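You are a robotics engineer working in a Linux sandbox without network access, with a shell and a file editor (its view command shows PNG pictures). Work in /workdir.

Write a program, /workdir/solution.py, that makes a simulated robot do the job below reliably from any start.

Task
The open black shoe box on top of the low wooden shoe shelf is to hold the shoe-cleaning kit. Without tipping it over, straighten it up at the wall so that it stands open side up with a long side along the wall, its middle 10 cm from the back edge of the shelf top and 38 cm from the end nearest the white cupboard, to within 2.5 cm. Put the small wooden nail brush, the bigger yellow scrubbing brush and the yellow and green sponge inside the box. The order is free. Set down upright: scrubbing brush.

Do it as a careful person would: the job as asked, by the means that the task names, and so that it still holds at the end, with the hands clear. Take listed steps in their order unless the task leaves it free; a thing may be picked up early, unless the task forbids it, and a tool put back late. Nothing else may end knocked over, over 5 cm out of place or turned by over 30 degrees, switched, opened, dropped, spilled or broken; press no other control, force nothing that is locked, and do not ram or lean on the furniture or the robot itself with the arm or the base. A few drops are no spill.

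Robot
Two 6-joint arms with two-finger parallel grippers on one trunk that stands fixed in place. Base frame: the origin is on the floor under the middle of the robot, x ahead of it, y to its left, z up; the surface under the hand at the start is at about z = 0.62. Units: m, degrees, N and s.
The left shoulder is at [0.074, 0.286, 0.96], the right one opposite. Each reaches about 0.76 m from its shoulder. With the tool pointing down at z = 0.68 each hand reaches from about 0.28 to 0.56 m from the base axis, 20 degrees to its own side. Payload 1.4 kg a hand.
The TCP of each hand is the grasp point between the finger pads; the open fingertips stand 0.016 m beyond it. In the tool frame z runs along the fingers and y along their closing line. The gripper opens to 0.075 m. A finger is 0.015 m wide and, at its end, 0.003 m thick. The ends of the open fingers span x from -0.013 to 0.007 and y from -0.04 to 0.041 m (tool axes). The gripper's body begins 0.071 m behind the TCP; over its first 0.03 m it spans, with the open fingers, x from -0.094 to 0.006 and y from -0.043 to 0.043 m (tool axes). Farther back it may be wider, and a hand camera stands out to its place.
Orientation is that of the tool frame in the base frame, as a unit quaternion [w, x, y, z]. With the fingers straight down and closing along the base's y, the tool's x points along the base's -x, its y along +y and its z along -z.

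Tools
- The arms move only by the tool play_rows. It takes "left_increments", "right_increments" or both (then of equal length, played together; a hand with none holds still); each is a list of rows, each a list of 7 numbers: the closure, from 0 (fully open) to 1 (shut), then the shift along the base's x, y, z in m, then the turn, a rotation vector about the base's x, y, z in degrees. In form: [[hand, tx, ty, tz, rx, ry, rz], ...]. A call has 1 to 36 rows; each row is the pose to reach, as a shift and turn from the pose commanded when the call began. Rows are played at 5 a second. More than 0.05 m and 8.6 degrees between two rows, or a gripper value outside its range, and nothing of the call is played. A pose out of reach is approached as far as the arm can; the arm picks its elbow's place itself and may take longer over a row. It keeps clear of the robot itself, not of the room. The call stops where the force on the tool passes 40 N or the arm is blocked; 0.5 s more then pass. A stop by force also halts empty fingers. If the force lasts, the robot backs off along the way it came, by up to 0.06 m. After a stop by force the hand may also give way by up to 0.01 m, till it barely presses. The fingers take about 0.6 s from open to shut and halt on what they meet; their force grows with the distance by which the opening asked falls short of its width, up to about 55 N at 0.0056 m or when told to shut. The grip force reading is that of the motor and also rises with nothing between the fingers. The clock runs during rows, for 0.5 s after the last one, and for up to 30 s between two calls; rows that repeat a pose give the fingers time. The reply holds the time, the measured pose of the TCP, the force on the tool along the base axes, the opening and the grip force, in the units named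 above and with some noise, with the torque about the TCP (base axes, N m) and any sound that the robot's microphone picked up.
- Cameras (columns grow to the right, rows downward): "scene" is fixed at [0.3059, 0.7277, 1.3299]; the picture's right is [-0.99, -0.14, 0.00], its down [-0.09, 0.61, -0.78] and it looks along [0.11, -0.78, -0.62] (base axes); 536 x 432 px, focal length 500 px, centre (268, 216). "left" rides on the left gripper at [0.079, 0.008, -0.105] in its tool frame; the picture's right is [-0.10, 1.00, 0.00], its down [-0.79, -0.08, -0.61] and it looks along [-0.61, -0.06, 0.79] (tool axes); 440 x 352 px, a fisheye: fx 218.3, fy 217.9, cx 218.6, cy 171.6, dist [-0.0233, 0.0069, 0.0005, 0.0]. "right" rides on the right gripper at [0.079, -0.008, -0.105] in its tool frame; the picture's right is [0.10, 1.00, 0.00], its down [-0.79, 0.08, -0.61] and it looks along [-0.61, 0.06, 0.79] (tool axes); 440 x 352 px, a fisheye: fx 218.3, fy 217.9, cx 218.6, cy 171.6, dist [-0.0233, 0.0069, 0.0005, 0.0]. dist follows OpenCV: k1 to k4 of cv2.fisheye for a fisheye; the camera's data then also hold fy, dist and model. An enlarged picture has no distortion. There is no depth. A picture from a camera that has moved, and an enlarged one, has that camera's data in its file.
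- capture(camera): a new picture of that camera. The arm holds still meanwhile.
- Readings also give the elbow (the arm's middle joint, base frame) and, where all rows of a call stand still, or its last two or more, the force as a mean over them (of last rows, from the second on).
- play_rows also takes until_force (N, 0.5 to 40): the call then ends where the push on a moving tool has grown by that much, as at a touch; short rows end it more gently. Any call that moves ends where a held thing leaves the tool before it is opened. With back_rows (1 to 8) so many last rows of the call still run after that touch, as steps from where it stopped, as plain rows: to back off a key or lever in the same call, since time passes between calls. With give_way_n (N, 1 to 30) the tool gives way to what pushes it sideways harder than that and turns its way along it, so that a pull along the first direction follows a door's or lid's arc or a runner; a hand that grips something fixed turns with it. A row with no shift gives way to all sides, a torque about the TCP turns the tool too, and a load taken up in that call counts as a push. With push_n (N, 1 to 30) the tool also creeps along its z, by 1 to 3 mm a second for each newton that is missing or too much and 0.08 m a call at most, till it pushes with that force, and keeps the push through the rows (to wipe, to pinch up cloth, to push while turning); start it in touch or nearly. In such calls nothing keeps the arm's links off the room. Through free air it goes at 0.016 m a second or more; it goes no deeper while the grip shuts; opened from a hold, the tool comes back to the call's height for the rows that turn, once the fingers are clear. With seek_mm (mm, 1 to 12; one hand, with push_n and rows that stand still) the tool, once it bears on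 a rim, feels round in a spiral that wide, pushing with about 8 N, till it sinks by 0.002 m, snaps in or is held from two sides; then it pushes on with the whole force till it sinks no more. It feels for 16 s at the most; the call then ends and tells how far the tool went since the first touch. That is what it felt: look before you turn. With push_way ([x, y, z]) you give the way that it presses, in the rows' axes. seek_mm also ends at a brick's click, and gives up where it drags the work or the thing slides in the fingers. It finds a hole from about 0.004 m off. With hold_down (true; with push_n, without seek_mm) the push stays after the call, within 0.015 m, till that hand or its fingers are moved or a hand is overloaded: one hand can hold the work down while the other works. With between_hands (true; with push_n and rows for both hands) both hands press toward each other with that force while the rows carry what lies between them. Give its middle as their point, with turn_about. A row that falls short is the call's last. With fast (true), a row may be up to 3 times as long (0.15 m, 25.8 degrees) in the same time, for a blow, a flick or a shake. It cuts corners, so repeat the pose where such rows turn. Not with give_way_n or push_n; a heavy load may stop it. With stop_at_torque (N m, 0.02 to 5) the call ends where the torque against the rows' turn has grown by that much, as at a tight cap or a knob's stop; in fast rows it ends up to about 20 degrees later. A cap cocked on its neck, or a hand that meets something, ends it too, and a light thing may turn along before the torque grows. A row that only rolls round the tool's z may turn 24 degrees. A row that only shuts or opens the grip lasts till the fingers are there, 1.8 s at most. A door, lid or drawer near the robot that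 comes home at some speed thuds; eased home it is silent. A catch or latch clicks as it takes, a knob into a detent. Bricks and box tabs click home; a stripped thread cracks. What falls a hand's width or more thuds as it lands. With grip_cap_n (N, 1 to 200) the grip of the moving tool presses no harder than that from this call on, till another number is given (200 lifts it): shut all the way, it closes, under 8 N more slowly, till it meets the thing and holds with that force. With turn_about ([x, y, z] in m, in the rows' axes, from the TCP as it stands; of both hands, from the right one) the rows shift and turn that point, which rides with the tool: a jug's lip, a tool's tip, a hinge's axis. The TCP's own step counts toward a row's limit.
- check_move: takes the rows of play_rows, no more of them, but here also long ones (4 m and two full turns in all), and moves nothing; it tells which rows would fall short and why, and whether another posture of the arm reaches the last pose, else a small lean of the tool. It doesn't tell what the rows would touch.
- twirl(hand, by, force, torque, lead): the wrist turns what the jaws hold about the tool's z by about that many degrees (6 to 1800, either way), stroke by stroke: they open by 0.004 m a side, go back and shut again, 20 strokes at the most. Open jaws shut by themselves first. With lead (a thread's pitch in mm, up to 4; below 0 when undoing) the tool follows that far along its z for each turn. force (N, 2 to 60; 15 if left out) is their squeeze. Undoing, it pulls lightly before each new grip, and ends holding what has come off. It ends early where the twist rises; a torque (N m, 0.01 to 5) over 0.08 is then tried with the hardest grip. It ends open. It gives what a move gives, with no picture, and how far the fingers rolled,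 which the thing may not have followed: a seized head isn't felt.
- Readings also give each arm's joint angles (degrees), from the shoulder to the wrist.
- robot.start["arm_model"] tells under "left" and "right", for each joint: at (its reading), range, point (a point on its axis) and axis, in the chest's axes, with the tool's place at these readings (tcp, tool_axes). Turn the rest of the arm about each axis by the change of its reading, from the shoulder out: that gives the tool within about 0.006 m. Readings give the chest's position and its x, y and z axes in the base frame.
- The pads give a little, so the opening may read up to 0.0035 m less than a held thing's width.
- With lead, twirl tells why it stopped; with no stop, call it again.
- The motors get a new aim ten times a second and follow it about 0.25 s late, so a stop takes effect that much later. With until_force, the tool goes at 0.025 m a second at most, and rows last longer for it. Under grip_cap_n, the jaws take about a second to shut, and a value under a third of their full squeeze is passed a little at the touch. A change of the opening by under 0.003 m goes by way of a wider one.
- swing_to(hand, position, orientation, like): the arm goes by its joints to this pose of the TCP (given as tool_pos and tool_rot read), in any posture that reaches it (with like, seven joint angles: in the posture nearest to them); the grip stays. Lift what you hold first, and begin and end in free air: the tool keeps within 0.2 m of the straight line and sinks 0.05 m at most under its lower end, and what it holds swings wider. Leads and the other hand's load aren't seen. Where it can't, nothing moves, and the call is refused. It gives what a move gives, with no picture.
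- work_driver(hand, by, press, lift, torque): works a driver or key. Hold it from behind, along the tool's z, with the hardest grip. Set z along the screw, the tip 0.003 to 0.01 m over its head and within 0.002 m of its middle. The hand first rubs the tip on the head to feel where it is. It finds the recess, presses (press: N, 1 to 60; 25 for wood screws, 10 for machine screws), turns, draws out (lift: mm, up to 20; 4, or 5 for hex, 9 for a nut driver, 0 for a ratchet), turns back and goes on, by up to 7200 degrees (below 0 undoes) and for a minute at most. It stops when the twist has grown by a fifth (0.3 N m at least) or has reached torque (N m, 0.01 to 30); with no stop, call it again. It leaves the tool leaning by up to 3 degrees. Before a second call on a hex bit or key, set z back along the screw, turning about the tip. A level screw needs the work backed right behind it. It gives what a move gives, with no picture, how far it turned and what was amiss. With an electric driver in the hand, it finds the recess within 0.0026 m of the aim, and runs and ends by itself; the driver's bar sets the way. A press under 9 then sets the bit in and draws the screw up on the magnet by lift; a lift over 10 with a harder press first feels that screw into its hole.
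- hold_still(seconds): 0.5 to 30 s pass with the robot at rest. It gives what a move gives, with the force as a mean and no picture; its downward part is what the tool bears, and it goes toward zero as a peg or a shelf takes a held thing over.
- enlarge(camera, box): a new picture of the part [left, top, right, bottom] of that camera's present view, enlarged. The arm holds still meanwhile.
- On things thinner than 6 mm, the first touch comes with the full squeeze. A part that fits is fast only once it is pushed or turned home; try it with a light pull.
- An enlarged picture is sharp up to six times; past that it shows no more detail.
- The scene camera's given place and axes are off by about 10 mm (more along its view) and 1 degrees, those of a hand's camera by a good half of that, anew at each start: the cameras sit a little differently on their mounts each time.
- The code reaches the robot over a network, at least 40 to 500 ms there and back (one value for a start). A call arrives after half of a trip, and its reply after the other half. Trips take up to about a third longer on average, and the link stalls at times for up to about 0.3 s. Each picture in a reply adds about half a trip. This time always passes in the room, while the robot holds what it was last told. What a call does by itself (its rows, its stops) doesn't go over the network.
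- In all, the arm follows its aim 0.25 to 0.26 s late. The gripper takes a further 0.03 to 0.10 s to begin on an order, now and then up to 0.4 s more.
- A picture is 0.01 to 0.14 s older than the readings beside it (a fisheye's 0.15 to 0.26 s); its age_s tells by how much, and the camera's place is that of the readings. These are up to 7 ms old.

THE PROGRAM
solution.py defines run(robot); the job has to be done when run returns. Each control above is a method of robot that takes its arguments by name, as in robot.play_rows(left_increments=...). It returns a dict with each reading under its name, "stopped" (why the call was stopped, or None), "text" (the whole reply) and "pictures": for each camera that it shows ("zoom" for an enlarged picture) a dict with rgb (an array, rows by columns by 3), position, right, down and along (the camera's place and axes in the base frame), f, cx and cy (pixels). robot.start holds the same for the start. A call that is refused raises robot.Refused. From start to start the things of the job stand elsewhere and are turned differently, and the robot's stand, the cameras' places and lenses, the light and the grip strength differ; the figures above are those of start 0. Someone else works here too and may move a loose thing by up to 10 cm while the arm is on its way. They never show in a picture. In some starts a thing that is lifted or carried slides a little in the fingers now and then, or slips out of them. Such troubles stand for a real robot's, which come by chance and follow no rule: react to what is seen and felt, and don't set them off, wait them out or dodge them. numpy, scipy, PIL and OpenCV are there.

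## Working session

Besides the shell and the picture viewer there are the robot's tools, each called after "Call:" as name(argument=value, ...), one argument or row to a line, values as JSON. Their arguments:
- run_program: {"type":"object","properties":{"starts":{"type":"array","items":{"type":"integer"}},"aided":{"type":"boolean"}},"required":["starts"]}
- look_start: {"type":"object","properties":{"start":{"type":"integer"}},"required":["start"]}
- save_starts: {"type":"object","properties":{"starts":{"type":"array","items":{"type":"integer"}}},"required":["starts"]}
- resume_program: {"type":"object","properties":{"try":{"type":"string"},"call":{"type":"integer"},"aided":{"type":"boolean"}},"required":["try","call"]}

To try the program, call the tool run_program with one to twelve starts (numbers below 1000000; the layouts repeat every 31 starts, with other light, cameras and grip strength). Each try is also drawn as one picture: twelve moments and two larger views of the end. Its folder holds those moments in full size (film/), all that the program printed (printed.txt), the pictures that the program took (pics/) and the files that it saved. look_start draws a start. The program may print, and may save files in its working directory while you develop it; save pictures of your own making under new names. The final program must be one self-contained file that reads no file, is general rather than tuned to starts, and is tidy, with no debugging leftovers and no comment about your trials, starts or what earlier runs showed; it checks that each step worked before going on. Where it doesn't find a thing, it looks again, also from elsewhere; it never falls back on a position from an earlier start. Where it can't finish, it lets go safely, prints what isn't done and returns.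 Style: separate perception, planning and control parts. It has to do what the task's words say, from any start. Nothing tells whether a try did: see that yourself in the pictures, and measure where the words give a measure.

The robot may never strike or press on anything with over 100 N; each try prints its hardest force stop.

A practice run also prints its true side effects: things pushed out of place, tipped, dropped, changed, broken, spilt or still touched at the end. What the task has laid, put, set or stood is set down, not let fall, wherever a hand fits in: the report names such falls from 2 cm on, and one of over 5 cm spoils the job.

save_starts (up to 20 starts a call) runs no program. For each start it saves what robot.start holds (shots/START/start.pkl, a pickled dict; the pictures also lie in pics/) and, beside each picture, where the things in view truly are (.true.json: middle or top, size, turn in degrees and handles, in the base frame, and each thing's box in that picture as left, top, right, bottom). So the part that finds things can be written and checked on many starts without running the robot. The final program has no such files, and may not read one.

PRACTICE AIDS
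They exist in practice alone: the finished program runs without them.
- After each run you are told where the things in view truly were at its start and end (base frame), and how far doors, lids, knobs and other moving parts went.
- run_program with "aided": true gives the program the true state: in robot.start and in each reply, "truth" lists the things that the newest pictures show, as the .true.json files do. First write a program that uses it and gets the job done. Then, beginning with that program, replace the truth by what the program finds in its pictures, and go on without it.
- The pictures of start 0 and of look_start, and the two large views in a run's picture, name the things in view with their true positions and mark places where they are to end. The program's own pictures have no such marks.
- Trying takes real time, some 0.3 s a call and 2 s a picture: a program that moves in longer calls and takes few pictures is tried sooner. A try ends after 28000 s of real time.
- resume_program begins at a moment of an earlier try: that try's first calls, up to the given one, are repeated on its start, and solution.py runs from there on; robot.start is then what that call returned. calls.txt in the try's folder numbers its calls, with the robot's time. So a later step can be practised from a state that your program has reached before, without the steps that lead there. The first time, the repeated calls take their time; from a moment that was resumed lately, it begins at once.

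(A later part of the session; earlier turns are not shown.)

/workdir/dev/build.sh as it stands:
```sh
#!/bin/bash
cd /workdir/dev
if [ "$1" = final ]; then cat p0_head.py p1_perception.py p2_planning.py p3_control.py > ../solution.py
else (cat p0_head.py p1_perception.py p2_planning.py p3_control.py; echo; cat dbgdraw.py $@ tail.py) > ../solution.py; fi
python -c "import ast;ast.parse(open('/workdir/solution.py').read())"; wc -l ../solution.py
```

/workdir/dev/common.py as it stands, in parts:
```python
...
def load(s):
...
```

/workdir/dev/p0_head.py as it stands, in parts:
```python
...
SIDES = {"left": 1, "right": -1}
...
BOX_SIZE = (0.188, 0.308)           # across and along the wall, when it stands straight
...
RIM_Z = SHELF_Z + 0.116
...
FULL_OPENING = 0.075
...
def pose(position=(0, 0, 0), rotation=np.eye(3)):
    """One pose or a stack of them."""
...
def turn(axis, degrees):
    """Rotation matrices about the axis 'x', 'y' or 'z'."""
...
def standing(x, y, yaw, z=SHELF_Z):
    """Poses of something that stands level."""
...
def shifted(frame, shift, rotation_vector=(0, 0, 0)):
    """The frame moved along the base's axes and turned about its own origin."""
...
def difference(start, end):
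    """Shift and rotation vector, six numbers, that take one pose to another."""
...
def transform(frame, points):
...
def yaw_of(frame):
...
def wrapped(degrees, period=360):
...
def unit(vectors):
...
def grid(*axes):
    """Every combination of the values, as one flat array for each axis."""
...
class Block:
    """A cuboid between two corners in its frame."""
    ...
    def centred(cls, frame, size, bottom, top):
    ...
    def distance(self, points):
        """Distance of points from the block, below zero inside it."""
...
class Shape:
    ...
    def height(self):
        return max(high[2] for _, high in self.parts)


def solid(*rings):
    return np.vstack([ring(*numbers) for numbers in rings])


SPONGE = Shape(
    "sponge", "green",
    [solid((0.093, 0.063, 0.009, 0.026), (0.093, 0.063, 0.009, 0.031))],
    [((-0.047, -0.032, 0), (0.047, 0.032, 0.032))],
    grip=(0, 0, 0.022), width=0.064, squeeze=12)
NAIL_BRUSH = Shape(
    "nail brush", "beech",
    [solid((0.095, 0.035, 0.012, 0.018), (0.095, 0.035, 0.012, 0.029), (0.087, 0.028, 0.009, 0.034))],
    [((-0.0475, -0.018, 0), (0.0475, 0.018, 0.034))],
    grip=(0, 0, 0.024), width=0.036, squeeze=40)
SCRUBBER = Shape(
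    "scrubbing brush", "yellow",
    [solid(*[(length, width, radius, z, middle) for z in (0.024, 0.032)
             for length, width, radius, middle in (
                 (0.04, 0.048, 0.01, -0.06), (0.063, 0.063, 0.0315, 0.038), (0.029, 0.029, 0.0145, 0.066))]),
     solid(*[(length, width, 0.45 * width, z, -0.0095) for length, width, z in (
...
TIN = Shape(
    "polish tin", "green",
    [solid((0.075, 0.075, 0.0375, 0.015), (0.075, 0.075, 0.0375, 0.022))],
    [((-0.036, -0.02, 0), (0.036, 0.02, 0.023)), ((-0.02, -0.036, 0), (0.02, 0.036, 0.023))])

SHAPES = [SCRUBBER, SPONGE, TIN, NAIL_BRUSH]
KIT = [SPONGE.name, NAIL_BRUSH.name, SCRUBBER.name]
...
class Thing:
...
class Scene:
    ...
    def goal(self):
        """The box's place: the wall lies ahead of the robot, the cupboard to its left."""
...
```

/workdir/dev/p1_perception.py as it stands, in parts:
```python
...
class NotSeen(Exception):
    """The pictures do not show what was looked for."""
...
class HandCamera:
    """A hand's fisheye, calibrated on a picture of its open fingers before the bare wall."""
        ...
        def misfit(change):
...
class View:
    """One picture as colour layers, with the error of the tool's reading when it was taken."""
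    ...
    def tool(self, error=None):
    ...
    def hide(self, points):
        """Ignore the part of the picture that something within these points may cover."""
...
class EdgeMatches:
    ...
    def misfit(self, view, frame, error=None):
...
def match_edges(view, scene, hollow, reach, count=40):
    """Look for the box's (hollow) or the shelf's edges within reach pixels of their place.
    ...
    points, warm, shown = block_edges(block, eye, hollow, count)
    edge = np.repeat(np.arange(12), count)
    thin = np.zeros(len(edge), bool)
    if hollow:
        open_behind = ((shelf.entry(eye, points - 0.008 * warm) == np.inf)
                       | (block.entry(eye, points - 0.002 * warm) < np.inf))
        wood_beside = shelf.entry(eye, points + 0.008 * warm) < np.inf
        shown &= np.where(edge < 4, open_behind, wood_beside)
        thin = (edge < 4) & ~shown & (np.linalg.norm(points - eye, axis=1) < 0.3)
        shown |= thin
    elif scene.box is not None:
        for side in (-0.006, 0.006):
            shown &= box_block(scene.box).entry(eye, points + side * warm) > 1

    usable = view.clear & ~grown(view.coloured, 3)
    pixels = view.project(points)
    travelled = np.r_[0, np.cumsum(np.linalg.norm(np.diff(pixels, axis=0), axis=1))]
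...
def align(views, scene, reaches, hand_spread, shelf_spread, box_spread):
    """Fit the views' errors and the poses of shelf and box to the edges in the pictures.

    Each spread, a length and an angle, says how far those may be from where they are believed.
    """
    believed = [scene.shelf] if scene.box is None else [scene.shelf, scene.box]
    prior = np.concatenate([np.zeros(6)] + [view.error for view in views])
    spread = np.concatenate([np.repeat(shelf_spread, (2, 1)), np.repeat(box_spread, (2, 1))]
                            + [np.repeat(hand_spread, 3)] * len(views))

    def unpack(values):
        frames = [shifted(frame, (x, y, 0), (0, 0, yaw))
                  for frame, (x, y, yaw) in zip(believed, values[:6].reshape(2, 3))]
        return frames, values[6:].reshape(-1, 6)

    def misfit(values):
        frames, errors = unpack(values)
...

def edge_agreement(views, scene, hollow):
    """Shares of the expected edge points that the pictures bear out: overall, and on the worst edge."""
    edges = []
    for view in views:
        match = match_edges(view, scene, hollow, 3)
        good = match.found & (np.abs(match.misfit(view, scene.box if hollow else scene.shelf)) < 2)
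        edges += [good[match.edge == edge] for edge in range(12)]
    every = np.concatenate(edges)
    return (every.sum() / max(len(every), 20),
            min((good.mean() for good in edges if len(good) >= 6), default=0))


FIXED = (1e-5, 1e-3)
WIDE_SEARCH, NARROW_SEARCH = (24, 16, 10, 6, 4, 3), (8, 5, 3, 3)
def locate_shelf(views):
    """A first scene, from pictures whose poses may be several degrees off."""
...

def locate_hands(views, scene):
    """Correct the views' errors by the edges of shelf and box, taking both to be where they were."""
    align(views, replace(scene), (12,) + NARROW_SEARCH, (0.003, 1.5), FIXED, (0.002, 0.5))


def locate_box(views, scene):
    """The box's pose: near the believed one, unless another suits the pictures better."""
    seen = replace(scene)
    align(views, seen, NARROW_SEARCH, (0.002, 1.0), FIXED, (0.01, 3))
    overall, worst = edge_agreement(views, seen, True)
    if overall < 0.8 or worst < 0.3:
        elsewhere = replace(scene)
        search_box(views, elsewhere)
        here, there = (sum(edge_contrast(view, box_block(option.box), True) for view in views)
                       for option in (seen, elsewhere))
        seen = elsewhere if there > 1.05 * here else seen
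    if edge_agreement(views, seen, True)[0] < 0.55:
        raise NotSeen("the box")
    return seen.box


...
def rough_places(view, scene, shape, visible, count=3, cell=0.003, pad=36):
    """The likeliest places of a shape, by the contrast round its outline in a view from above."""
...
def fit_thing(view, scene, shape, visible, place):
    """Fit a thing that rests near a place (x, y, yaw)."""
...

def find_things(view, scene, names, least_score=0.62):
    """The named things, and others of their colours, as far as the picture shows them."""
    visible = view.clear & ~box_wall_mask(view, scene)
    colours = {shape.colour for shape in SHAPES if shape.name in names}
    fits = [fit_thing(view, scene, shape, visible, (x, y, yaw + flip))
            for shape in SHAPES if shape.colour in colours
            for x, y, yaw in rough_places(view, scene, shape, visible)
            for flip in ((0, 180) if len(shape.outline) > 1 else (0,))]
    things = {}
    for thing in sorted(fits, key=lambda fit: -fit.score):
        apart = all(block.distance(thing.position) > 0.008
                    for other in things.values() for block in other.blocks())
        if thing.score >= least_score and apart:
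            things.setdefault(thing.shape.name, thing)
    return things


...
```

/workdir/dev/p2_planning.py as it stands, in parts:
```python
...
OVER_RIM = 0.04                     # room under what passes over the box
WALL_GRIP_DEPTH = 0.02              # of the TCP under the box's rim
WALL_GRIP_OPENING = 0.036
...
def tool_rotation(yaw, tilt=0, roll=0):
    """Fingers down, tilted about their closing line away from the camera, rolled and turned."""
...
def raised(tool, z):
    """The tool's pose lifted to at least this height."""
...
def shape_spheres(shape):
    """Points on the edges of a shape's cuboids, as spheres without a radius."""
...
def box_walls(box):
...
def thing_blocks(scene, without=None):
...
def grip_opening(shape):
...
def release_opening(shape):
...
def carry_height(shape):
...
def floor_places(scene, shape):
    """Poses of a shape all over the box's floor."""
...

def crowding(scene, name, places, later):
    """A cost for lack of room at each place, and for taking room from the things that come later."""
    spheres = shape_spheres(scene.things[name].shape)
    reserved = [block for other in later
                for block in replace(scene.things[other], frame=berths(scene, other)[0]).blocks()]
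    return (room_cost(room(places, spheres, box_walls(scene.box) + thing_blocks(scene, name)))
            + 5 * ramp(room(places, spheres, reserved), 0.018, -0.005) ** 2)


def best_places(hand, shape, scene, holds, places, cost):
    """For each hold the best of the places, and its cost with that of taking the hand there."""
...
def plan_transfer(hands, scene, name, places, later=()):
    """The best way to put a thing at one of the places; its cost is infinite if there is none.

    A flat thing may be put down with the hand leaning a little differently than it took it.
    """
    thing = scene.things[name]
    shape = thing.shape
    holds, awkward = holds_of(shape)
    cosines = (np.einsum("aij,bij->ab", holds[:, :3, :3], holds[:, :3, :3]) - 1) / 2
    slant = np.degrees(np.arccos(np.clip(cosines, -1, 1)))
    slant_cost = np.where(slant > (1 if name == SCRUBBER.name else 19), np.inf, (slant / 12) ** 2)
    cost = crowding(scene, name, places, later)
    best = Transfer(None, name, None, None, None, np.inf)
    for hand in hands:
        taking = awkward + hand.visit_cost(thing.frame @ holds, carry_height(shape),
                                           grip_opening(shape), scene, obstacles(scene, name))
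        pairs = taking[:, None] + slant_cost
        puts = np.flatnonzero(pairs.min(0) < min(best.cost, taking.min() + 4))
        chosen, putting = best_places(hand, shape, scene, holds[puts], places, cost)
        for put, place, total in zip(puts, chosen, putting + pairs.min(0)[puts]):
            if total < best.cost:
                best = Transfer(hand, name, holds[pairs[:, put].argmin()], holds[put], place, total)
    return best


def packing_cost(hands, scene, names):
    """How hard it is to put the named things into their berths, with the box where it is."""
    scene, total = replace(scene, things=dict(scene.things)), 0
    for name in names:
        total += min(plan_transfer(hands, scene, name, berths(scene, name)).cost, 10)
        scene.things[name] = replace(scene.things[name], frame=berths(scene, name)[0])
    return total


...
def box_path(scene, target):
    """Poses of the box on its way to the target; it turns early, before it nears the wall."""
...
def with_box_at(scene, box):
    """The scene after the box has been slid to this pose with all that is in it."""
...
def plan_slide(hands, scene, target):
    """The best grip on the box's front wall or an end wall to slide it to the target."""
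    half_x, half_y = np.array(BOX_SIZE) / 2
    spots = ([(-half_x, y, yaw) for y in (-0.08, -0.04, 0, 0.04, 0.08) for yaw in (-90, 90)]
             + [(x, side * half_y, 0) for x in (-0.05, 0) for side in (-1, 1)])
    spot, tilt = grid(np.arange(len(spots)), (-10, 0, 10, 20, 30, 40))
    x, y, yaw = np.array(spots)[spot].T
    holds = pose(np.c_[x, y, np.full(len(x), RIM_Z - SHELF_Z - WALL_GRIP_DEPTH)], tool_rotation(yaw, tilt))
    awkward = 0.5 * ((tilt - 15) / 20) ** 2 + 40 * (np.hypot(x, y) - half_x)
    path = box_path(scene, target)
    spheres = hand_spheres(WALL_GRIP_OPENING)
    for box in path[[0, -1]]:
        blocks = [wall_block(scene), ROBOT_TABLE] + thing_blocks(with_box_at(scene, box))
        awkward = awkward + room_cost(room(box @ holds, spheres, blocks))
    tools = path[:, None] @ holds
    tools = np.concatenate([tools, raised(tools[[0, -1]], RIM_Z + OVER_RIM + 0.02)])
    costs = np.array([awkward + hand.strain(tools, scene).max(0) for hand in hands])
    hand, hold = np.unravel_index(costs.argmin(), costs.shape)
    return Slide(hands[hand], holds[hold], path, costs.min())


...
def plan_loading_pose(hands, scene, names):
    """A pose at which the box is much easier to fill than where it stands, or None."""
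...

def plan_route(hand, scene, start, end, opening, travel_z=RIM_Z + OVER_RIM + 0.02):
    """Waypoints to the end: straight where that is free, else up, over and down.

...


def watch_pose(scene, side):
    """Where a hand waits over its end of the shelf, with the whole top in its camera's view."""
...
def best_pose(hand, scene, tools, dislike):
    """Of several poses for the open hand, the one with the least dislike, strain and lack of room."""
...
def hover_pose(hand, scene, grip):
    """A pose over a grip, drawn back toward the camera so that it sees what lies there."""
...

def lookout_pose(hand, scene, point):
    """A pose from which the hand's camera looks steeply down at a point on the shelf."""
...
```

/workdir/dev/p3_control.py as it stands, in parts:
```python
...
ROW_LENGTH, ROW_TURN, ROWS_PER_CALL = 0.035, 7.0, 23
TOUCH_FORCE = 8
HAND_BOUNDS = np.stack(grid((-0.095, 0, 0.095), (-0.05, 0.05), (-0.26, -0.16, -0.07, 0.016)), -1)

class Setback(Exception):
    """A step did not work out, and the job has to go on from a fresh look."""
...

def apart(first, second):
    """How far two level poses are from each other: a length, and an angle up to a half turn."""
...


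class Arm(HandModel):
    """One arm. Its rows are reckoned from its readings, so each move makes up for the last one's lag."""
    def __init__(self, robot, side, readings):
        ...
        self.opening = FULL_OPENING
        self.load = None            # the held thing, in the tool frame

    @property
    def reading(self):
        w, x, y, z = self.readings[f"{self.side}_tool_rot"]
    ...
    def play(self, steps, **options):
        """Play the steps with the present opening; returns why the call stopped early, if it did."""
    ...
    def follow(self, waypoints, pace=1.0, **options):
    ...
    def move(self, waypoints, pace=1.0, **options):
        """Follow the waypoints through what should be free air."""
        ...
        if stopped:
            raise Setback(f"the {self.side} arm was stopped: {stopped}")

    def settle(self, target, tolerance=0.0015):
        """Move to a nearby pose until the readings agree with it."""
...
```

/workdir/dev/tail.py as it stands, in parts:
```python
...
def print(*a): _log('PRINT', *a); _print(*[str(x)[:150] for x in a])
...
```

```bash
cd /workdir/dev; python - <<'E'
s=open('p0_head.py').read()
s=s.replace('''        return max(high[2] for _, high in self.parts)
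''','''        return max(high[2] for _, high in self.parts)

    def rolled(self, degrees, **changes):
        """The same thing turned over about its length, to be gripped just under its top."""
        spin = turn("x", degrees)
        corners = [np.stack(grid(*zip(low, high)), -1) @ spin.T for low, high in self.parts]
        low, high = np.vstack(corners).min(0), np.vstack(corners).max(0)
        foot = (0, (low[1] + high[1]) / 2, low[2])
        _, width, height = high - low
        shape = replace(self, **changes)
        return replace(shape, outline=[points @ spin.T - foot for points in shape.outline],
                       parts=[(part.min(0) - foot, part.max(0) - foot) for part in corners],
                       grip=(0, 0, height - 0.012), width=width, upright=False)
''')
s=s.replace("width=0.064, squeeze=12)","width=0.064, squeeze=5)\nFOAM = [solid((0.093, 0.063, 0.009, 0.001), (0.093, 0.063, 0.009, 0.024))]")
s=s.replace("SHAPES = [SCRUBBER, SPONGE, TIN, NAIL_BRUSH]","""SHAPES = ([SCRUBBER, SPONGE, TIN, NAIL_BRUSH] + [NAIL_BRUSH.rolled(degrees) for degrees in (90, 180)]
          + [SPONGE.rolled(degrees, colour="yellow", outline=FOAM) for degrees in (90, 180)])""")
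open('p0_head.py','w').write(s)

s=open('p1_perception.py').read()
a=s.index('def locate_hands'); b=s.index('def locate_box')
s=s[:a]+'''def locate_hand(view, scene, doubt):
    """Correct a view's error by the edges of shelf and box.

    The doubt, from 0 to 1, says how much the error may have changed; with much of it, a poor
    fit is tried again from other first guesses.
    """
    believed, fits = view.error, []
    reaches = WIDE_SEARCH if doubt > 0.4 else NARROW_SEARCH
    for x, y in ((0, 0), (3, 0), (-3, 0), (0, 3), (0, -3)):
        view.error = believed + (0, 0, 0, x, y, 0)
        align([view], replace(scene), reaches, (0.002 + 0.007 * doubt, 0.6 + 1.4 * doubt), FIXED, (0.001, 0.3))
        edges = agreeing(view, scene, False) + agreeing(view, scene, True)
        fits.append((sum(np.sqrt(good.sum()) for good in edges) - abs(x + y) / 3, view.error))
        if doubt <= 0.4 or shares(edges)[1] > 0.4:
            break
    view.error = max(fits, key=lambda fit: fit[0])[1]


'''+s[b:]
a=s.index('def edge_agreement'); b=s.index('FIXED = ')
s=s[:a]+'''def agreeing(view, scene, hollow):
    """For each edge of the box or the shelf, which of its expected points the picture bears out."""
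    match = match_edges(view, scene, hollow, 3)
    good = match.found & (np.abs(match.misfit(view, scene.box if hollow else scene.shelf)) < 2)
    return [good[match.edge == edge] for edge in range(12)]


def shares(edges):
    """The share of agreeing points overall, and that on the worst edge."""
    every = np.concatenate(edges)
    return (every.sum() / max(len(every), 20),
            min((good.mean() for good in edges if len(good) >= 6), default=0))


def edge_agreement(views, scene, hollow):
    return shares([good for view in views for good in agreeing(view, scene, hollow)])


'''+s[b:]
s=s.replace("+ [np.repeat(hand_spread, 3)] * len(views))","+ [np.repeat(hand_spread, 3) * (1, 1, 0.4, 1, 1, 1)] * len(views))")
s=s.replace("thin = (edge < 4) & ~shown & (np.linalg.norm(points - eye, axis=1) < 0.3)","thin = (edge < 4) & ~shown & (np.linalg.norm(points - eye, axis=1) < 0.3) & (reach <= 10)")
s=s.replace('''    colours = {shape.colour for shape in SHAPES if shape.name in names}
    fits = [fit_thing(view, scene, shape, visible, (x, y, yaw + flip))
            for shape in SHAPES if shape.colour in colours
            for x, y, yaw in rough_places(view, scene, shape, visible)
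            for flip in ((0, 180) if len(shape.outline) > 1 else (0,))]
''','''    colours = {shape.colour for shape in shapes}
    fits = [fit_thing(view, scene, shape, visible, (x, y, yaw + flip))
            for shape in SHAPES if shape in shapes or (shape.upright and shape.colour in colours)
            for x, y, yaw in rough_places(view, scene, shape, visible)
            for flip in ((0,) if shape.upright and len(shape.outline) == 1 else (0, 180))]
''').replace('''def find_things(view, scene, names, least_score=0.62):
    """The named things, and others of their colours, as far as the picture shows them."""''','''def find_things(view, scene, shapes, least_score=0.62):
    """Things of these shapes, and others of their colours, as far as the picture shows them."""''')
open('p1_perception.py','w').write(s)

s=open('p2_planning.py').read()
s=s.replace('''def crowding(scene, name, places, later):''','''def crowding(scene, shape, places, later):''').replace('''    spheres = shape_spheres(scene.things[name].shape)
    reserved''','''    spheres = shape_spheres(shape)
    reserved''').replace("box_walls(scene.box) + thing_blocks(scene, name)))","box_walls(scene.box) + thing_blocks(scene, shape.name)))").replace("cost = crowding(scene, name, places, later)","cost = crowding(scene, shape, places, later)")
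s=s.replace('''def packing_cost(''','''def plan_place(hand, scene, shape, hold, later):
    """The best place in the box for a thing that is already held, or None."""
    places = floor_places(scene, shape)
    (place,), (cost,) = best_places(hand, shape, scene, hold[None], places, crowding(scene, shape, places, later))
    return place if np.isfinite(cost) else None


def packing_cost(''')
s=s.replace('''def lookout_pose(''','''def approach_pose(hand, scene, over):
    """A pose near one over the box, drawn back so that the camera sees a wall from outside."""
    back, tilt = grid(np.arange(0, 0.181, 0.015), (0, -8, -16))
    toward_camera = unit(over[:3, 0] * (1, 1, 0))
    tools = shifted(over @ pose((0, 0, 0), turn("y", -tilt)), back[:, None] * toward_camera + (0, 0, 0.02))
    cameras = tools @ hand.camera.mount
    upper_sight = cameras[:, :3, 2] - 0.6 * cameras[:, :3, 1]
    at_rim = cameras[:, :3, 3] + upper_sight * ((RIM_Z - cameras[:, 2, 3]) / upper_sight[:, 2])[:, None]
    column = Block.centred(scene.box, BOX_SIZE, -1, 1)
    outside = np.minimum(column.distance(at_rim), column.distance(cameras[:, :3, 3]))
    return best_pose(hand, scene, tools, 40 * np.maximum(0.04 - outside, 0) + 10 * back - 0.02 * tilt)


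def lookout_pose(''')
open('p2_planning.py','w').write(s)

s=open('p3_control.py').read()
a=s.index('    def settle(')
s=s[:a]+'''    def lower(self, target, heights):
        """Come down toward a pose step by step; False if something holds the hand up."""
        for step, height in enumerate(heights):
            self.move([shifted(target, (0, 0, height))], pace=0.45)
            if step > 0 and self.tool[2, 3] > target[2, 3] + height + HELD_UP:
                return False
        return True

    def rise(self, z):
        return self.follow([raised(self.tool, z)], pace=0.7)

    def set_opening(self, opening, **options):
        self.opening = opening
        self.play(np.zeros((3, 6)), **options)

    def picture(self):
        return self.robot.capture(camera=self.side)["pictures"][self.side]

    def view(self):
        return View(self.camera, self.picture()["rgb"], self.reading, self.error, self.width)

    def doubt(self):
        """From 0 to 1, how far the posture is from the one in which the error was last measured."""
        change = difference(self.measured_at, self.reading)
        return min(1, np.linalg.norm(change[:3]) / 0.6 + np.linalg.norm(change[3:]) / 120)

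    def adopt(self, view):
        self.error, self.measured_at = view.error, view.reading


class Job:
    """Looks, does the next thing that is not done, and looks again."""

    def __init__(self, robot):
        readings = dict(robot.start)
        self.arms = [Arm(robot, side, readings) for side in SIDES]
        self.scene = None
        self.set_down = set()       # things that a hand has set down in the box
        self.fallen = set()         # things that may have tipped over
        self.fetches_left = 3

    # ------------------------------------------------------------ looking

    def begin(self):
        for arm in self.arms:
            arm.move([pose((0.38, 0.28 * SIDES[arm.side], 0.98), tool_rotation(0, 35))])
            arm.camera = HandCamera(arm.picture(), arm.reading)
            arm.move([pose((0.35, 0.24 * SIDES[arm.side] - 0.04, 0.96), tool_rotation(0))])
        views = [arm.view() for arm in self.arms]
        self.scene = locate_shelf(views)
        for arm, view in zip(self.arms, views):
            arm.adopt(view)

    def look(self, arms):
        """Take pictures and correct the hands by them; with both hands, also the box."""
        views = [arm.view() for arm in arms]
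        for arm, view in zip(arms, views):
            for other in self.arms:
                if other.load:
                    view.hide(transform(other.tool @ other.load.frame, shape_spheres(other.load.shape)[:, :3]))
                if other is not arm:
                    view.hide(transform(other.tool, HAND_BOUNDS))
            locate_hand(view, self.scene, arm.doubt())
        if len(arms) > 1:
            self.scene = with_box_at(self.scene, locate_box(views, self.scene))
        for arm, view in zip(arms, views):
            arm.adopt(view)
        return views

    def notice(self, views, names):
        """Note where the pictures show the named things; returns the names of those they show."""
        shapes = [shape for shape in SHAPES if shape.name in names and (shape.upright or shape.name in self.fallen)]
        found = [thing for view in views for thing in find_things(view, self.scene, shapes).values()]
        best = {thing.shape.name: thing for thing in sorted(found, key=lambda thing: thing.score)
                if thing.shape.name in names}
        self.scene.things.update(best)
        return set(best)

    def in_box(self, name):
        return name in self.scene.things and self.scene.in_box(self.scene.things[name].position)

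    def survey(self):
        """From both hands' waiting places, find the box and all that is outside it."""
        for arm in self.arms:
            self.travel(arm, watch_pose(self.scene, arm.side))
        views = self.look(self.arms)
        outside = [name for name in KIT if not self.in_box(name)]
        missing = set(outside) - self.notice(views, outside + [TIN.name])
        for name in missing:
            self.scene.things.pop(name, None)
        if missing:
            self.search(missing)

    def search(self, missing):
        """Look into the box and all round it for things that are missing."""
        self.fallen |= missing
        for arm in self.arms[::-1]:
            spots = np.array([(0, 0.07, 0), (0.15, 0.1, 0), (0, 0.22, 0), (-0.12, 0.1, 0)]) * (1, SIDES[arm.side], 1)
            for spot in transform(self.scene.box, spots):
                if missing:
                    self.travel(arm, lookout_pose(arm, self.scene, spot))
                    missing = missing - self.notice(self.look([arm]), missing)
            self.travel(arm, watch_pose(self.scene, arm.side))

    def still_at(self, arm, name, expected):
        """Look at a thing from near by: is it about where it is expected?"""
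        shape = self.scene.things[name].shape
        if not self.notice(self.look([arm]), [name]):
            del self.scene.things[name]
            raise Setback(f"the {name} is out of view")
        thing = self.scene.things[name]
        if len(shape.outline) == 1 and abs(wrapped(yaw_of(thing.frame) - yaw_of(expected))) > 90:
            thing.frame = thing.frame @ standing(0, 0, 180, 0)
        return abs(thing.shape.height - shape.height) < 0.005 and near(thing.frame, expected, 0.015, 10)

    # ------------------------------------------------------------ moving things

    def travel(self, arm, end):
        if not near(arm.tool, end, 0.015, 5):
            height = carry_height(arm.load.shape) if arm.load else TRAVEL_Z
            arm.move(plan_route(arm, self.scene, arm.tool, end, arm.width, height))

    def take(self, plan):
        """Home in on a thing and grip it; False if it turns out to lie elsewhere."""
        arm, name = plan.hand, plan.name
        shape, planned = self.scene.things[name].shape, self.scene.things[name].frame

        def grip():
            return self.scene.things[name].frame @ plan.take

        self.travel(arm, hover_pose(arm, self.scene, grip()))
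        if not self.still_at(arm, name, planned):
            return False
        clear = shape.height + 0.026 - plan.take[2, 3]
        arm.opening = grip_opening(shape)
        for _ in range(3):
            arm.lower(grip(), (clear + 0.025, clear + 0.012, clear))
            if not self.still_at(arm, name, planned):
                return False
            sideways = abs((np.linalg.inv(arm.tool) @ shifted(grip(), (0, 0, clear)))[1, 3])
            if sideways < (arm.opening - shape.width) / 4:
                break
        if not arm.lower(grip(), (0.65 * clear, 0.3 * clear, 0)):
            raise Setback(f"the fingers did not get round the {name}")
        arm.set_opening(0, grip_cap_n=shape.squeeze)
        if abs(arm.width - shape.width) > 0.45 * shape.width:
            raise Setback(f"the grip on the {name} failed")
        arm.load = replace(self.scene.things.pop(name), frame=np.linalg.inv(plan.take))
        arm.taken_at = arm.tool
        self.set_down.discard(name)
        self.look([arm])
        return True

    def release(self, arm, place):
        """Let go of a thing that stands at this place, and see that it stays there."""
        shape = arm.load.shape
        arm.set_opening(release_opening(shape))
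        self.scene.things[shape.name], arm.load = Thing(shape, place), None
        arm.rise(arm.tool[2, 3] + 0.035)
        view, = self.look([arm])
        fit_thing(view, self.scene, shape, view.clear, (*place[:2, 3], yaw_of(place)))
        arm.rise(carry_height(shape))
        arm.set_opening(FULL_OPENING)

    def put(self, plan, later):
        """Carry the held thing over the rim and set it down in the box."""
        arm, shape = plan.hand, plan.hand.load.shape
        height = carry_height(shape)
        arm.move([raised(arm.tool, height)], pace=0.7)
        place = plan.place
        for _ in range(4):
            box = self.scene.box
            self.travel(arm, approach_pose(arm, self.scene, raised(place @ plan.put, height)))
            self.look(self.arms)
            if not near(box, self.scene.box, 0.012, 4):
                place = plan_place(arm, self.scene, shape, plan.put, later)
                if place is None:
                    break
                continue
            place = self.scene.box @ np.linalg.inv(box) @ place
            target = place @ plan.put
            arm.move([raised(target, height)], pace=0.7)
            self.look([arm])
            if arm.lower(target, (0.125, 0.09, 0.045, 0.015)):
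                arm.lower(target, (-0.001,))
                self.look([arm])
                self.release(arm, place)
                self.set_down.add(plan.name)
                return
            arm.move([raised(arm.tool, height)], pace=0.7)
        raise Setback(f"the {plan.name} could not be set down in the box")

    def pack(self, name, later):
        for _ in range(4):
            places = floor_places(self.scene, self.scene.things[name].shape)
            plan = plan_transfer(self.arms, self.scene, name, places, later)
            if plan.hand is None:
                raise Setback(f"no hand can put the {name} into the box")
            for arm in self.arms:
                if arm is not plan.hand:
                    self.travel(arm, watch_pose(self.scene, arm.side))
            if self.take(plan):
                return self.put(plan, later)
            print(f"The {name} has moved.")
            self.let_go(plan.hand)

    def slide_box(self, target):
        """Grip a wall of the box and slide the box to the target."""
        plan = plan_slide(self.arms, self.scene, target)
        if not np.isfinite(plan.cost):
            raise Setback("no hand can slide the box")
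        arm, planned = plan.hand, self.scene.box
        self.travel(arm, raised(planned @ plan.hold, TRAVEL_Z))
        self.look(self.arms)
        if not near(self.scene.box, planned, 0.015, 6):
            raise Setback("the box has moved")
        arm.opening = WALL_GRIP_OPENING
        if not arm.lower(self.scene.box @ plan.hold, (0.06, 0.042, 0.02, 0)):
            raise Setback("the fingers did not get round the box's wall")
        arm.set_opening(0, grip_cap_n=40)
        if not 0.0008 < arm.width < 0.01:
            raise Setback("the grip on the box failed")
        path = box_path(self.scene, target) @ np.linalg.inv(self.scene.box) @ arm.tool
        arm.move(path[1:-1], pace=0.3)
        arm.move(path[-1:], pace=0.3)
        self.scene = with_box_at(self.scene, target)
        self.let_go(arm)

    def let_go(self, arm):
        """Leave a hand open and clear; what it still holds is set down where it came from."""
        if arm.load and arm.width < 0.3 * arm.load.shape.width:
            self.fallen.add(arm.load.shape.name)
            arm.load = None
        if arm.load:
            self.travel(arm, raised(arm.taken_at, carry_height(arm.load.shape)))
            arm.lower(arm.taken_at, (0.06, 0.02, 0))
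            self.release(arm, arm.taken_at @ arm.load.frame)
        if arm.opening < WALL_GRIP_OPENING:
            arm.set_opening(min(FULL_OPENING, max(arm.width + 0.014, 0.03)))
        if arm.opening < FULL_OPENING:
            arm.rise(TRAVEL_Z)
            arm.set_opening(FULL_OPENING)

    # ------------------------------------------------------------ the whole job

    def undone(self):
        box_placed = near(self.scene.box, self.scene.goal(), 0.01, 3)
        return [name for name in KIT if name not in self.set_down] + ([] if box_placed else ["box"])

    def do_next(self):
        names = [name for name in self.undone() if name in self.scene.things]
        if not names:
            if "box" not in self.undone():
                raise NotSeen(str(self.undone()))
            return self.slide_box(self.scene.goal())
        if self.fetches_left:
            target = plan_loading_pose(self.arms, self.scene, names)
            if target is not None:
                self.fetches_left -= 1
                return self.slide_box(target)
        self.pack(names[0], names[1:])

    def carry_out(self):
        self.begin()
        for _ in range(12):
            try:
                self.survey()
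                if not self.undone():
                    for arm, y in zip(self.arms, (0.06, -0.06)):
                        self.travel(arm, lookout_pose(arm, self.scene, transform(self.scene.box, [(0, y, 0)])[0]))
                        self.notice(self.look([arm]), KIT)
                        self.travel(arm, watch_pose(self.scene, arm.side))
                    return
                self.do_next()
            except (Setback, NotSeen) as trouble:
                print(f"{type(trouble).__name__}: {trouble}")
                for arm in self.arms:
                    self.let_go(arm)
                if isinstance(trouble, NotSeen) or 'no hand' in str(trouble):
                    return


def run(robot):
    Job(robot).carry_out()
'''
a=s.index('def apart('); b=s.index('class Arm')
s=s[:a]+'''def near(first, second, length, degrees):
    change = difference(first, second)
    return np.linalg.norm(change[:3]) < length and np.linalg.norm(change[3:]) < degrees


'''+s[b:]
s=s.replace("TOUCH_FORCE = 8\n","HELD_UP = 0.008                     # a hand that stays this far over its aim rests on something\n")
s=s.replace("        self.load = None            # the held thing, in the tool frame\n","        self.load = None            # the held thing, in the tool frame\n        self.taken_at = None        # the tool's pose where it took that thing\n        self.measured_at = self.reading\n")
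s=s.replace('''raise Setback(f"the {self.side} arm was stopped: {stopped}")''','''raise Setback(stopped)''')
open('p3_control.py','w').write(s)
s=open('p2_planning.py').read()
s=s.replace("opening, travel_z=RIM_Z + OVER_RIM + 0.02):","opening, travel_z):").replace("RIM_Z + OVER_RIM + 0.02)","TRAVEL_Z)").replace("WALL_GRIP_DEPTH = 0.02 ","TRAVEL_Z = RIM_Z + OVER_RIM + 0.02  # of an empty hand\nWALL_GRIP_DEPTH = 0.02 ")
open('p2_planning.py','w').write(s)
E
./build.sh
```

```text
1609 ../solution.py
```

Call:
run_program(
  starts=[5,11,12,13,14,15,16,17,18,19],
  aided=true,
)

```text
start 5: the program ran to its end; ended at 230 s after 130 calls; force stops 0; side effects: none; picture: runs/009_start5/film.png
truly, at the start (base frame, m): shoe box middle [0.389, -0.022, 0.678], turned 105.0 degrees; shoe shelf top top [0.425, -0.1, 0.62], turned -90.0 degrees; nail brush middle [0.403, -0.265, 0.637], turned 74.0 degrees; shoe box top [0.389, -0.022, 0.624], turned 105.0 degrees; scrubbing brush middle [0.395, 0.236, 0.662], turned 0.0 degrees; sponge middle [0.31, -0.334, 0.636]; neutral polish lid middle [0.52, -0.377, 0.639], turned 0.0 degrees; neutral shoe polish tin middle [0.52, -0.377, 0.63], turned 0.0 degrees
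truly, at the end (base frame, m): shoe box middle [0.481, -0.105, 0.678], turned 90.0 degrees; shoe shelf top top [0.425, -0.1, 0.62], turned -90.0 degrees; nail brush middle [0.457, -0.089, 0.641], turned -90.0 degrees; shoe box top [0.481, -0.105, 0.624], turned 90.0 degrees; scrubbing brush middle [0.516, -0.053, 0.666], turned -91.0 degrees; sponge middle [0.494, -0.193, 0.64]; neutral polish lid middle [0.52, -0.377, 0.639], turned 0.0 degrees; neutral shoe polish tin middle [0.52, -0.377, 0.63], turned 0.0 degrees
truly, parts that move: shoe dryer door turns from 0 (shut) to 110 (open) degrees: 0 at the start, 0 to 0 on the way, 0 at the end; shoe dryer knob turns from 0 (shut) to 90 (open) degrees: 0 at the start, 0 to 0 on the way, 0 at the end; pedal bin lid turns from 0 (shut) to 94 (open) degrees: -0 at the start, -0 to -0 on the way, -0 at the end

start 11: the program ran to its end; ended at 260 s after 151 calls; force stops 0; side effects: none; picture: runs/009_start11/film.png
truly, at the start (base frame, m): shoe box middle [0.418, -0.036, 0.678], turned 105.0 degrees; shoe shelf top top [0.475, -0.1, 0.62], turned -90.0 degrees; nail brush middle [0.349, -0.274, 0.637], turned 180.0 degrees; shoe box top [0.418, -0.036, 0.624], turned 105.0 degrees; scrubbing brush middle [0.47, 0.194, 0.662], turned -2.0 degrees; sponge middle [0.377, -0.378, 0.636]
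truly, at the end (base frame, m): shoe box middle [0.532, -0.102, 0.678], turned 90.0 degrees; shoe shelf top top [0.475, -0.1, 0.62], turned -90.0 degrees; nail brush middle [0.502, -0.074, 0.641], turned -90.0 degrees; shoe box top [0.532, -0.102, 0.624], turned 90.0 degrees; scrubbing brush middle [0.565, -0.041, 0.666], turned -90.0 degrees; sponge middle [0.534, -0.192, 0.64]; neutral polish lid middle [0.534, -0.42, 0.639], turned 0.0 degrees; neutral shoe polish tin middle [0.534, -0.42, 0.63], turned 0.0 degrees
truly, parts that move: shoe dryer door turns from 0 (shut) to 110 (open) degrees: 0 at the start, 0 to 0 on the way, 0 at the end; shoe dryer knob turns from 0 (shut) to 90 (open) degrees: 0 at the start, 0 to 0 on the way, 0 at the end; pedal bin lid turns from 0 (shut) to 94 (open) degrees: -0 at the start, -0 to -0 on the way, -0 at the end
The nail brush has moved.
The nail brush has moved.
Setback: stopped in row 8 (right hand): the held thing left the tool; the commanded pose is now the measured one

start 12: the program ran to its end; ended at 259 s after 144 calls; force stops 0; side effects: none; picture: runs/009_start12/film.png
truly, at the start (base frame, m): shoe box middle [0.497, 0.091, 0.678], turned 105.0 degrees; shoe shelf top top [0.525, 0.0, 0.62], turned -90.0 degrees; nail brush middle [0.402, -0.138, 0.637], turned -4.0 degrees; shoe box top [0.497, 0.091, 0.624], turned 105.0 degrees; scrubbing brush middle [0.446, 0.335, 0.662], turned -15.0 degrees; sponge middle [0.454, -0.328, 0.636]
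truly, at the end (base frame, m): shoe box middle [0.589, -0.003, 0.678], turned 90.0 degrees; nail brush middle [0.563, 0.02, 0.641], turned 89.0 degrees; shoe box top [0.589, -0.003, 0.624], turned 90.0 degrees; scrubbing brush middle [0.621, 0.06, 0.666], turned -90.0 degrees; sponge middle [0.608, -0.09, 0.64]; neutral polish lid middle [0.62, -0.286, 0.639], turned 0.0 degrees; neutral shoe polish tin middle [0.62, -0.286, 0.63], turned 0.0 degrees
truly, parts that move: pedal bin lid turns from 0 (shut) to 94 (open) degrees: -0 at the start, -0 to -0 on the way, -0 at the end

start 13: the program ran to its end; ended at 215 s after 127 calls; force stops 0; side effects: none; picture: runs/009_start13/film.png
truly, at the start (base frame, m): shoe box middle [0.443, 0.08, 0.678], turned 105.0 degrees; shoe shelf top top [0.425, 0.0, 0.62], turned -90.0 degrees; nail brush middle [0.311, -0.159, 0.637], turned -113.0 degrees; shoe box top [0.443, 0.08, 0.624], turned 105.0 degrees; scrubbing brush middle [0.363, 0.34, 0.662], turned -169.0 degrees; sponge middle [0.364, -0.307, 0.636]; neutral polish lid middle [0.52, -0.295, 0.639], turned 0.0 degrees; neutral shoe polish tin middle [0.52, -0.295, 0.63], turned 0.0 degrees
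truly, at the end (base frame, m): shoe box middle [0.486, -0.005, 0.678], turned 90.0 degrees; shoe shelf top top [0.425, 0.0, 0.62], turned -90.0 degrees; nail brush middle [0.462, 0.03, 0.641], turned -90.0 degrees; shoe box top [0.486, -0.005, 0.624], turned 90.0 degrees; scrubbing brush middle [0.523, 0.057, 0.666], turned 89.0 degrees; sponge middle [0.498, -0.091, 0.64]; neutral polish lid middle [0.52, -0.295, 0.639], turned 0.0 degrees; neutral shoe polish tin middle [0.52, -0.295, 0.63], turned 0.0 degrees
truly, parts that move: pedal bin lid turns from 0 (shut) to 94 (open) degrees: -0 at the start, -0 to -0 on the way, -0 at the end

start 14: the program ran to its end; ended at 378 s after 200 calls; force stops 0; side effects: scrubber tipped; scrubber was dropped, not set down; scrubbing brush was let fall 5 cm into its place; picture: runs/009_start14/film.png
truly, at the start (base frame, m): shoe box middle [0.543, 0.05, 0.678], turned 105.0 degrees; nail brush middle [0.452, -0.203, 0.637], turned -115.0 degrees; shoe box top [0.543, 0.05, 0.624], turned 105.0 degrees; scrubbing brush middle [0.487, 0.286, 0.662], turned 0.0 degrees; sponge middle [0.462, -0.329, 0.636]
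truly, at the end (base frame, m): shoe box middle [0.474, -0.015, 0.678], turned 90.0 degrees; shoe shelf top top [0.525, -0.05, 0.62], turned -90.0 degrees; nail brush middle [0.448, 0.017, 0.641], turned -91.0 degrees; shoe box top [0.474, -0.015, 0.624], turned 90.0 degrees; scrubbing brush middle [0.453, 0.246, 0.646], turned 0.0 degrees; sponge middle [0.459, -0.102, 0.64]; flat trainer middle [0.519, 0.22, 0.478], turned 178.0 degrees; flat trainer middle [0.519, 0.095, 0.478], turned -177.0 degrees; neutral polish lid middle [0.62, -0.344, 0.639], turned 0.0 degrees; neutral shoe polish tin middle [0.62, -0.344, 0.63], turned 0.0 degrees
truly, parts that move: pedal bin lid turns from 0 (shut) to 94 (open) degrees: -0 at the start, -0 to -0 on the way, -0 at the end
Setback: stopped in row 8 (left hand): the held thing left the tool; the commanded pose is now the measured one
Setback: stopped in row 10 (left hand): the held thing left the tool; the commanded pose is now the measured one
Setback: the scrubbing brush is out of view
Setback: the scrubbing brush is out of view
Setback: the scrubbing brush is out of view
Setback: the scrubbing brush is out of view
Setback: the scrubbing brush is out of view

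start 15: the program ran to its end; ended at 242 s after 131 calls; force stops 0; side effects: none; picture: runs/009_start15/film.png
truly, at the start (base frame, m): shoe box middle [0.433, 0.008, 0.678], turned 105.0 degrees; shoe shelf top top [0.425, -0.05, 0.62], turned -90.0 degrees; nail brush middle [0.321, -0.242, 0.637], turned -40.0 degrees; shoe box top [0.433, 0.008, 0.624], turned 105.0 degrees; scrubbing brush middle [0.392, 0.259, 0.662], turned -175.0 degrees; sponge middle [0.378, -0.36, 0.636]; neutral polish lid middle [0.486, -0.37, 0.639], turned 0.0 degrees; neutral shoe polish tin middle [0.486, -0.37, 0.63], turned 0.0 degrees
truly, at the end (base frame, m): shoe box middle [0.482, -0.059, 0.678], turned 90.0 degrees; shoe shelf top top [0.425, -0.05, 0.62], turned -90.0 degrees; nail brush middle [0.456, -0.026, 0.641], turned 90.0 degrees; shoe box top [0.482, -0.059, 0.624], turned 90.0 degrees; scrubbing brush middle [0.515, -0.003, 0.666], turned 90.0 degrees; sponge middle [0.453, -0.148, 0.64]; neutral polish lid middle [0.486, -0.37, 0.639], turned 0.0 degrees; neutral shoe polish tin middle [0.486, -0.37, 0.63], turned 0.0 degrees
truly, parts that move: pedal bin lid turns from 0 (shut) to 94 (open) degrees: -0 at the start, -0 to -0 on the way, -0 at the end
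The scrubbing brush has moved.

start 16: the program ran to its end; ended at 206 s after 129 calls; force stops 0; side effects: none; picture: runs/009_start16/film.png
truly, at the start (base frame, m): shoe box middle [0.444, -0.008, 0.678], turned 105.0 degrees; shoe shelf top top [0.475, -0.1, 0.62], turned -90.0 degrees; nail brush middle [0.349, -0.259, 0.637], turned -98.0 degrees; shoe box top [0.444, -0.008, 0.624], turned 105.0 degrees; scrubbing brush middle [0.423, 0.238, 0.662], turned -167.0 degrees; sponge middle [0.359, -0.387, 0.636]; neutral polish lid middle [0.57, -0.386, 0.639], turned 0.0 degrees; neutral shoe polish tin middle [0.57, -0.386, 0.63], turned 0.0 degrees
truly, at the end (base frame, m): shoe box middle [0.533, -0.104, 0.678], turned 90.0 degrees; nail brush middle [0.504, -0.07, 0.641], turned 91.0 degrees; shoe box top [0.533, -0.104, 0.624], turned 90.0 degrees; scrubbing brush middle [0.565, -0.045, 0.666], turned 90.0 degrees; sponge middle [0.527, -0.194, 0.64]; neutral polish lid middle [0.57, -0.386, 0.639], turned 0.0 degrees; neutral shoe polish tin middle [0.57, -0.386, 0.63], turned 0.0 degrees
truly, parts that move: shoe dryer door turns from 0 (shut) to 110 (open) degrees: 0 at the start, 0 to 0 on the way, 0 at the end; pedal bin lid turns from 0 (shut) to 94 (open) degrees: -0 at the start, -0 to -0 on the way, -0 at the end

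start 17: the program ran to its end; ended at 210 s after 129 calls; force stops 0; side effects: none; picture: runs/009_start17/film.png
truly, at the start (base frame, m): shoe box middle [0.41, 0.018, 0.678], turned 105.0 degrees; shoe shelf top top [0.425, -0.05, 0.62], turned -90.0 degrees; nail brush middle [0.372, -0.253, 0.637], turned -57.0 degrees; shoe box top [0.41, 0.018, 0.624], turned 105.0 degrees; scrubbing brush middle [0.357, 0.246, 0.662], turned 2.0 degrees; sponge middle [0.326, -0.388, 0.636]; neutral polish lid middle [0.52, -0.387, 0.639], turned 0.0 degrees; neutral shoe polish tin middle [0.52, -0.387, 0.63], turned 0.0 degrees
truly, at the end (base frame, m): shoe box middle [0.482, -0.056, 0.678], turned 91.0 degrees; shoe shelf top top [0.425, -0.05, 0.62], turned -90.0 degrees; nail brush middle [0.453, -0.022, 0.641], turned 90.0 degrees; shoe box top [0.482, -0.056, 0.624], turned 91.0 degrees; scrubbing brush middle [0.517, 0.0, 0.666], turned -90.0 degrees; sponge middle [0.476, -0.144, 0.64]; neutral polish lid middle [0.52, -0.387, 0.639], turned 0.0 degrees; neutral shoe polish tin middle [0.52, -0.387, 0.63], turned 0.0 degrees
truly, parts that move: pedal bin lid turns from 0 (shut) to 94 (open) degrees: -0 at the start, -0 to -0 on the way, -0 at the end

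start 18: the program ran to its end; ended at 216 s after 130 calls; force stops 0; side effects: none; picture: runs/009_start18/film.png
truly, at the start (base frame, m): shoe box middle [0.476, 0.011, 0.678], turned 105.0 degrees; shoe shelf top top [0.475, -0.05, 0.62], turned -90.0 degrees; nail brush middle [0.359, -0.226, 0.637], turned -43.0 degrees; shoe box top [0.476, 0.011, 0.624], turned 105.0 degrees; scrubbing brush middle [0.468, 0.27, 0.662], turned 5.0 degrees; sponge middle [0.441, -0.347, 0.636]; neutral polish lid middle [0.57, -0.389, 0.639], turned 0.0 degrees; neutral shoe polish tin middle [0.57, -0.389, 0.63], turned 0.0 degrees
truly, at the end (base frame, m): shoe box middle [0.539, -0.047, 0.678], turned 91.0 degrees; shoe shelf top top [0.475, -0.05, 0.62], turned -90.0 degrees; nail brush middle [0.514, -0.018, 0.641], turned 90.0 degrees; shoe box top [0.539, -0.047, 0.624], turned 91.0 degrees; scrubbing brush middle [0.571, 0.013, 0.666], turned -90.0 degrees; sponge middle [0.519, -0.135, 0.64]; neutral polish lid middle [0.57, -0.389, 0.639], turned 0.0 degrees; neutral shoe polish tin middle [0.57, -0.389, 0.63], turned 0.0 degrees
truly, parts that move: pedal bin lid turns from 0 (shut) to 94 (open) degrees: -0 at the start, -0 to -0 on the way, -0 at the end

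start 19: the program ran to its end; ended at 214 s after 128 calls; force stops 0; side effects: sponge tipped; sponge on the floor; sponge was dropped, not set down; picture: runs/009_start19/film.png
truly, at the start (base frame, m): shoe box middle [0.502, 0.007, 0.678], turned 105.0 degrees; shoe shelf top top [0.475, -0.05, 0.62], turned -90.0 degrees; nail brush middle [0.404, -0.246, 0.637], turned -51.0 degrees; shoe box top [0.502, 0.007, 0.624], turned 105.0 degrees; scrubbing brush middle [0.498, 0.242, 0.662], turned -174.0 degrees; sponge middle [0.372, -0.39, 0.636]; shoe dryer door middle [0.432, 0.751, 0.985], turned to 0.0 degrees (shut 0.0, open 110.0); shoe dryer knob middle [0.493, 0.736, 0.829], turned to 0.0 degrees (shut 0.0, open 90.0); neutral polish lid middle [0.529, -0.37, 0.639], turned 0.0 degrees; neutral shoe polish tin middle [0.529, -0.37, 0.63], turned 0.0 degrees
truly, at the end (base frame, m): shoe box middle [0.537, -0.049, 0.678], turned 91.0 degrees; nail brush middle [0.51, -0.015, 0.641], turned 90.0 degrees; shoe box top [0.537, -0.049, 0.624], turned 91.0 degrees; scrubbing brush middle [0.575, 0.009, 0.666], turned 91.0 degrees; sponge middle [0.213, -0.58, 0.033]; neutral polish lid middle [0.529, -0.37, 0.639], turned 0.0 degrees; neutral shoe polish tin middle [0.529, -0.37, 0.63], turned 0.0 degrees
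truly, parts that move: shoe dryer door turns from 0 (shut) to 110 (open) degrees: 0 at the start, 0 to 0 on the way, 0 at the end; shoe dryer knob turns from 0 (shut) to 90 (open) degrees: 0 at the start, 0 to 0 on the way, 0 at the end; pedal bin lid turns from 0 (shut) to 94 (open) degrees: -0 at the start, -0 to -0 on the way, -0 at the end
```

```bash
cd /workdir/dev; sed -n 10,38p ../runs/009_start19/log.txt | grep -v "look" | cut -c1-110;  grep -h -B3 "stopped in.*$" ../runs/009_start{11,14}/log.txt | grep -v PRINT | cut -c1-120; grep -h "grip_=5 " ../runs/009_*/log.txt | grep -o "w[0-9./]* " | tr '\n' ' '; sed -n 10,44p ../runs/009_start19/log.txt | grep -o "#[0-9]* look" | tr '\n' ' '
```

```text
#15 25s pack>take r n4 g0.00  p(372 -390 703) -18/-8/-10 F(-2 1 1) w75.1/0  
#16 26s pack>take r n4 g0.00  p(368 -391 691) -18/-9/-10 F(-2 1 3) w75.1/0  
#17 28s pack>take r n4 g0.00  p(370 -392 678) -18/-9/-10 F(-3 1 3) w75.1/0  
#19 30s pack>take r n4 g0.00  p(370 -392 668) -18/-9/-10 F(-3 0 2) w75.1/0  
#20 31s pack>take r n4 g0.00  p(369 -391 658) -18/-9/-10 F(-2 0 3) w75.1/0  
#21 33s pack>take r n4 g0.00  p(371 -391 648) -18/-9/-10 F(-1 0 0) w75.1/0  
#22 35s pack>take r n3 g1.00 grip_=5 p(372 -390 647) -18/-9/-10 F(-1 -0 2) w57.5/4  
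#24 38s pack>put r n10 g1.00  p(366 -389 790) -18/-11/-10 F(1 1 -3) w57.5/3  
#25 43s pack>put>travel r n21 g1.00  p(531 -126 828) 103/-8/-8 F(-5 -3 -0) w57.5/4  
#28 47s pack>put r n6 g1.00  p(516 -78 799) 105/-8/-8 F(-2 -2 1) w57.5/3  
#30 49s pack>put r n5 g1.00  p(520 -77 780) 104/-8/-9 F(-1 -1 1) w57.5/3  
#31 50s pack>put r n6 g1.00  p(518 -80 741) 104/-9/-8 F(0 0 2) w57.5/3  
#32 52s pack>put r n6 g1.00  p(513 -82 692) 104/-9/-7 F(-4 -5 2) w57.5/3  
#33 54s pack>put r n5 g1.00  p(519 -80 668) 104/-9/-8 F(-6 -4 2) w57.5/4  
#34 56s pack>put r n5 g1.00  p(521 -78 652) 104/-9/-9 F(-4 -3 2) w57.5/3  
#36 57s pack>put>release r n3 g0.00  p(521 -78 652) 104/-9/-9 F(0 -0 2) w74.5/0  
#37 59s pack>put>release r n5 g0.00  p(514 -82 672) 104/-9/-8 F(6 4 -4) w74.5/0  
#39 62s pack>put>release r n9 g0.00  p(514 -84 797) 104/-9/-7 F(1 0 -2) w74.5/0  
#40 63s pack>put>release r n3 g0.00  p(514 -84 797) 104/-9/-7 F(1 -0 -3) w74.5/0  
#41 67s survey>travel r n19 g0.00  p(366 -357 968) -1/8/-2 F(4 -0 2) w74.5/0  
#44 74s pack>take>travel r n12 g0.00  p(377 -214 698) -54/32/-1 F(-0 -2 2) w74.5/0  heard: thud, thud, thud
#57 96s pack>take r n4 g0.20  p(408 -341 643) -5/11/-0 F(-2 -0 3) w60.0/0  
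#58 98s pack>take r n3 g1.00 grip_=40 p(409 -341 642) -5/10/-0 F(2 -1 2) w35.4/35  
  #59 look e(1 0 2|0.5 2.6 3.0) agree 0.65 0.00 box (0 0 -0d)
#60 101s pack>put r n10 g1.00  p(406 -341 748) -5/10/-0 F(-2 1 2) w0.0/29 stopped in row 8 (right hand): the held thing 
--
#100 186s pack>take l n4 g0.33  p(477 286 691) -1/17/1 F(-3 -1 2) w50.0/0  
#101 188s pack>take l n3 g1.00 grip_=50 p(480 285 691) -1/17/0 F(-4 0 2) w25.2/49  
  #102 look e(1 -2 -1|-0.4 1.7 1.5) agree 0.81 0.66 box (-0 0 -0d)
#103 191s pack>put l n10 g1.00  p(480 284 808) -1/17/0 F(0 1 3) w0.0/0 stopped in row 8 (left hand): the held thing left
--
#118 216s pack>take l n4 g0.33  p(473 286 692) -1/17/0 F(-1 -1 2) w49.7/0  
#119 218s pack>take l n3 g1.00 grip_=50 p(473 285 692) -1/17/0 F(-3 0 2) w25.6/51  
  #120 look e(1 -3 -1|-0.4 1.8 1.4) agree 0.85 0.71 box (-0 1 -0d)
#121 222s pack>put l n10 g1.00  p(471 286 837) -1/16/0 F(4 -1 -0) w0.0/29 stopped in row 10 (left hand): the held thing 
w58.3/4  w53.8/4  w58.5/3  w57.6/4  w55.0/4  w58.5/3  w57.6/4  w58.4/4  w57.5/4  w58.8/3  #18 look #23 look #27 look #29 look #35 look #38 look #43 look #45 look #49 look 
```

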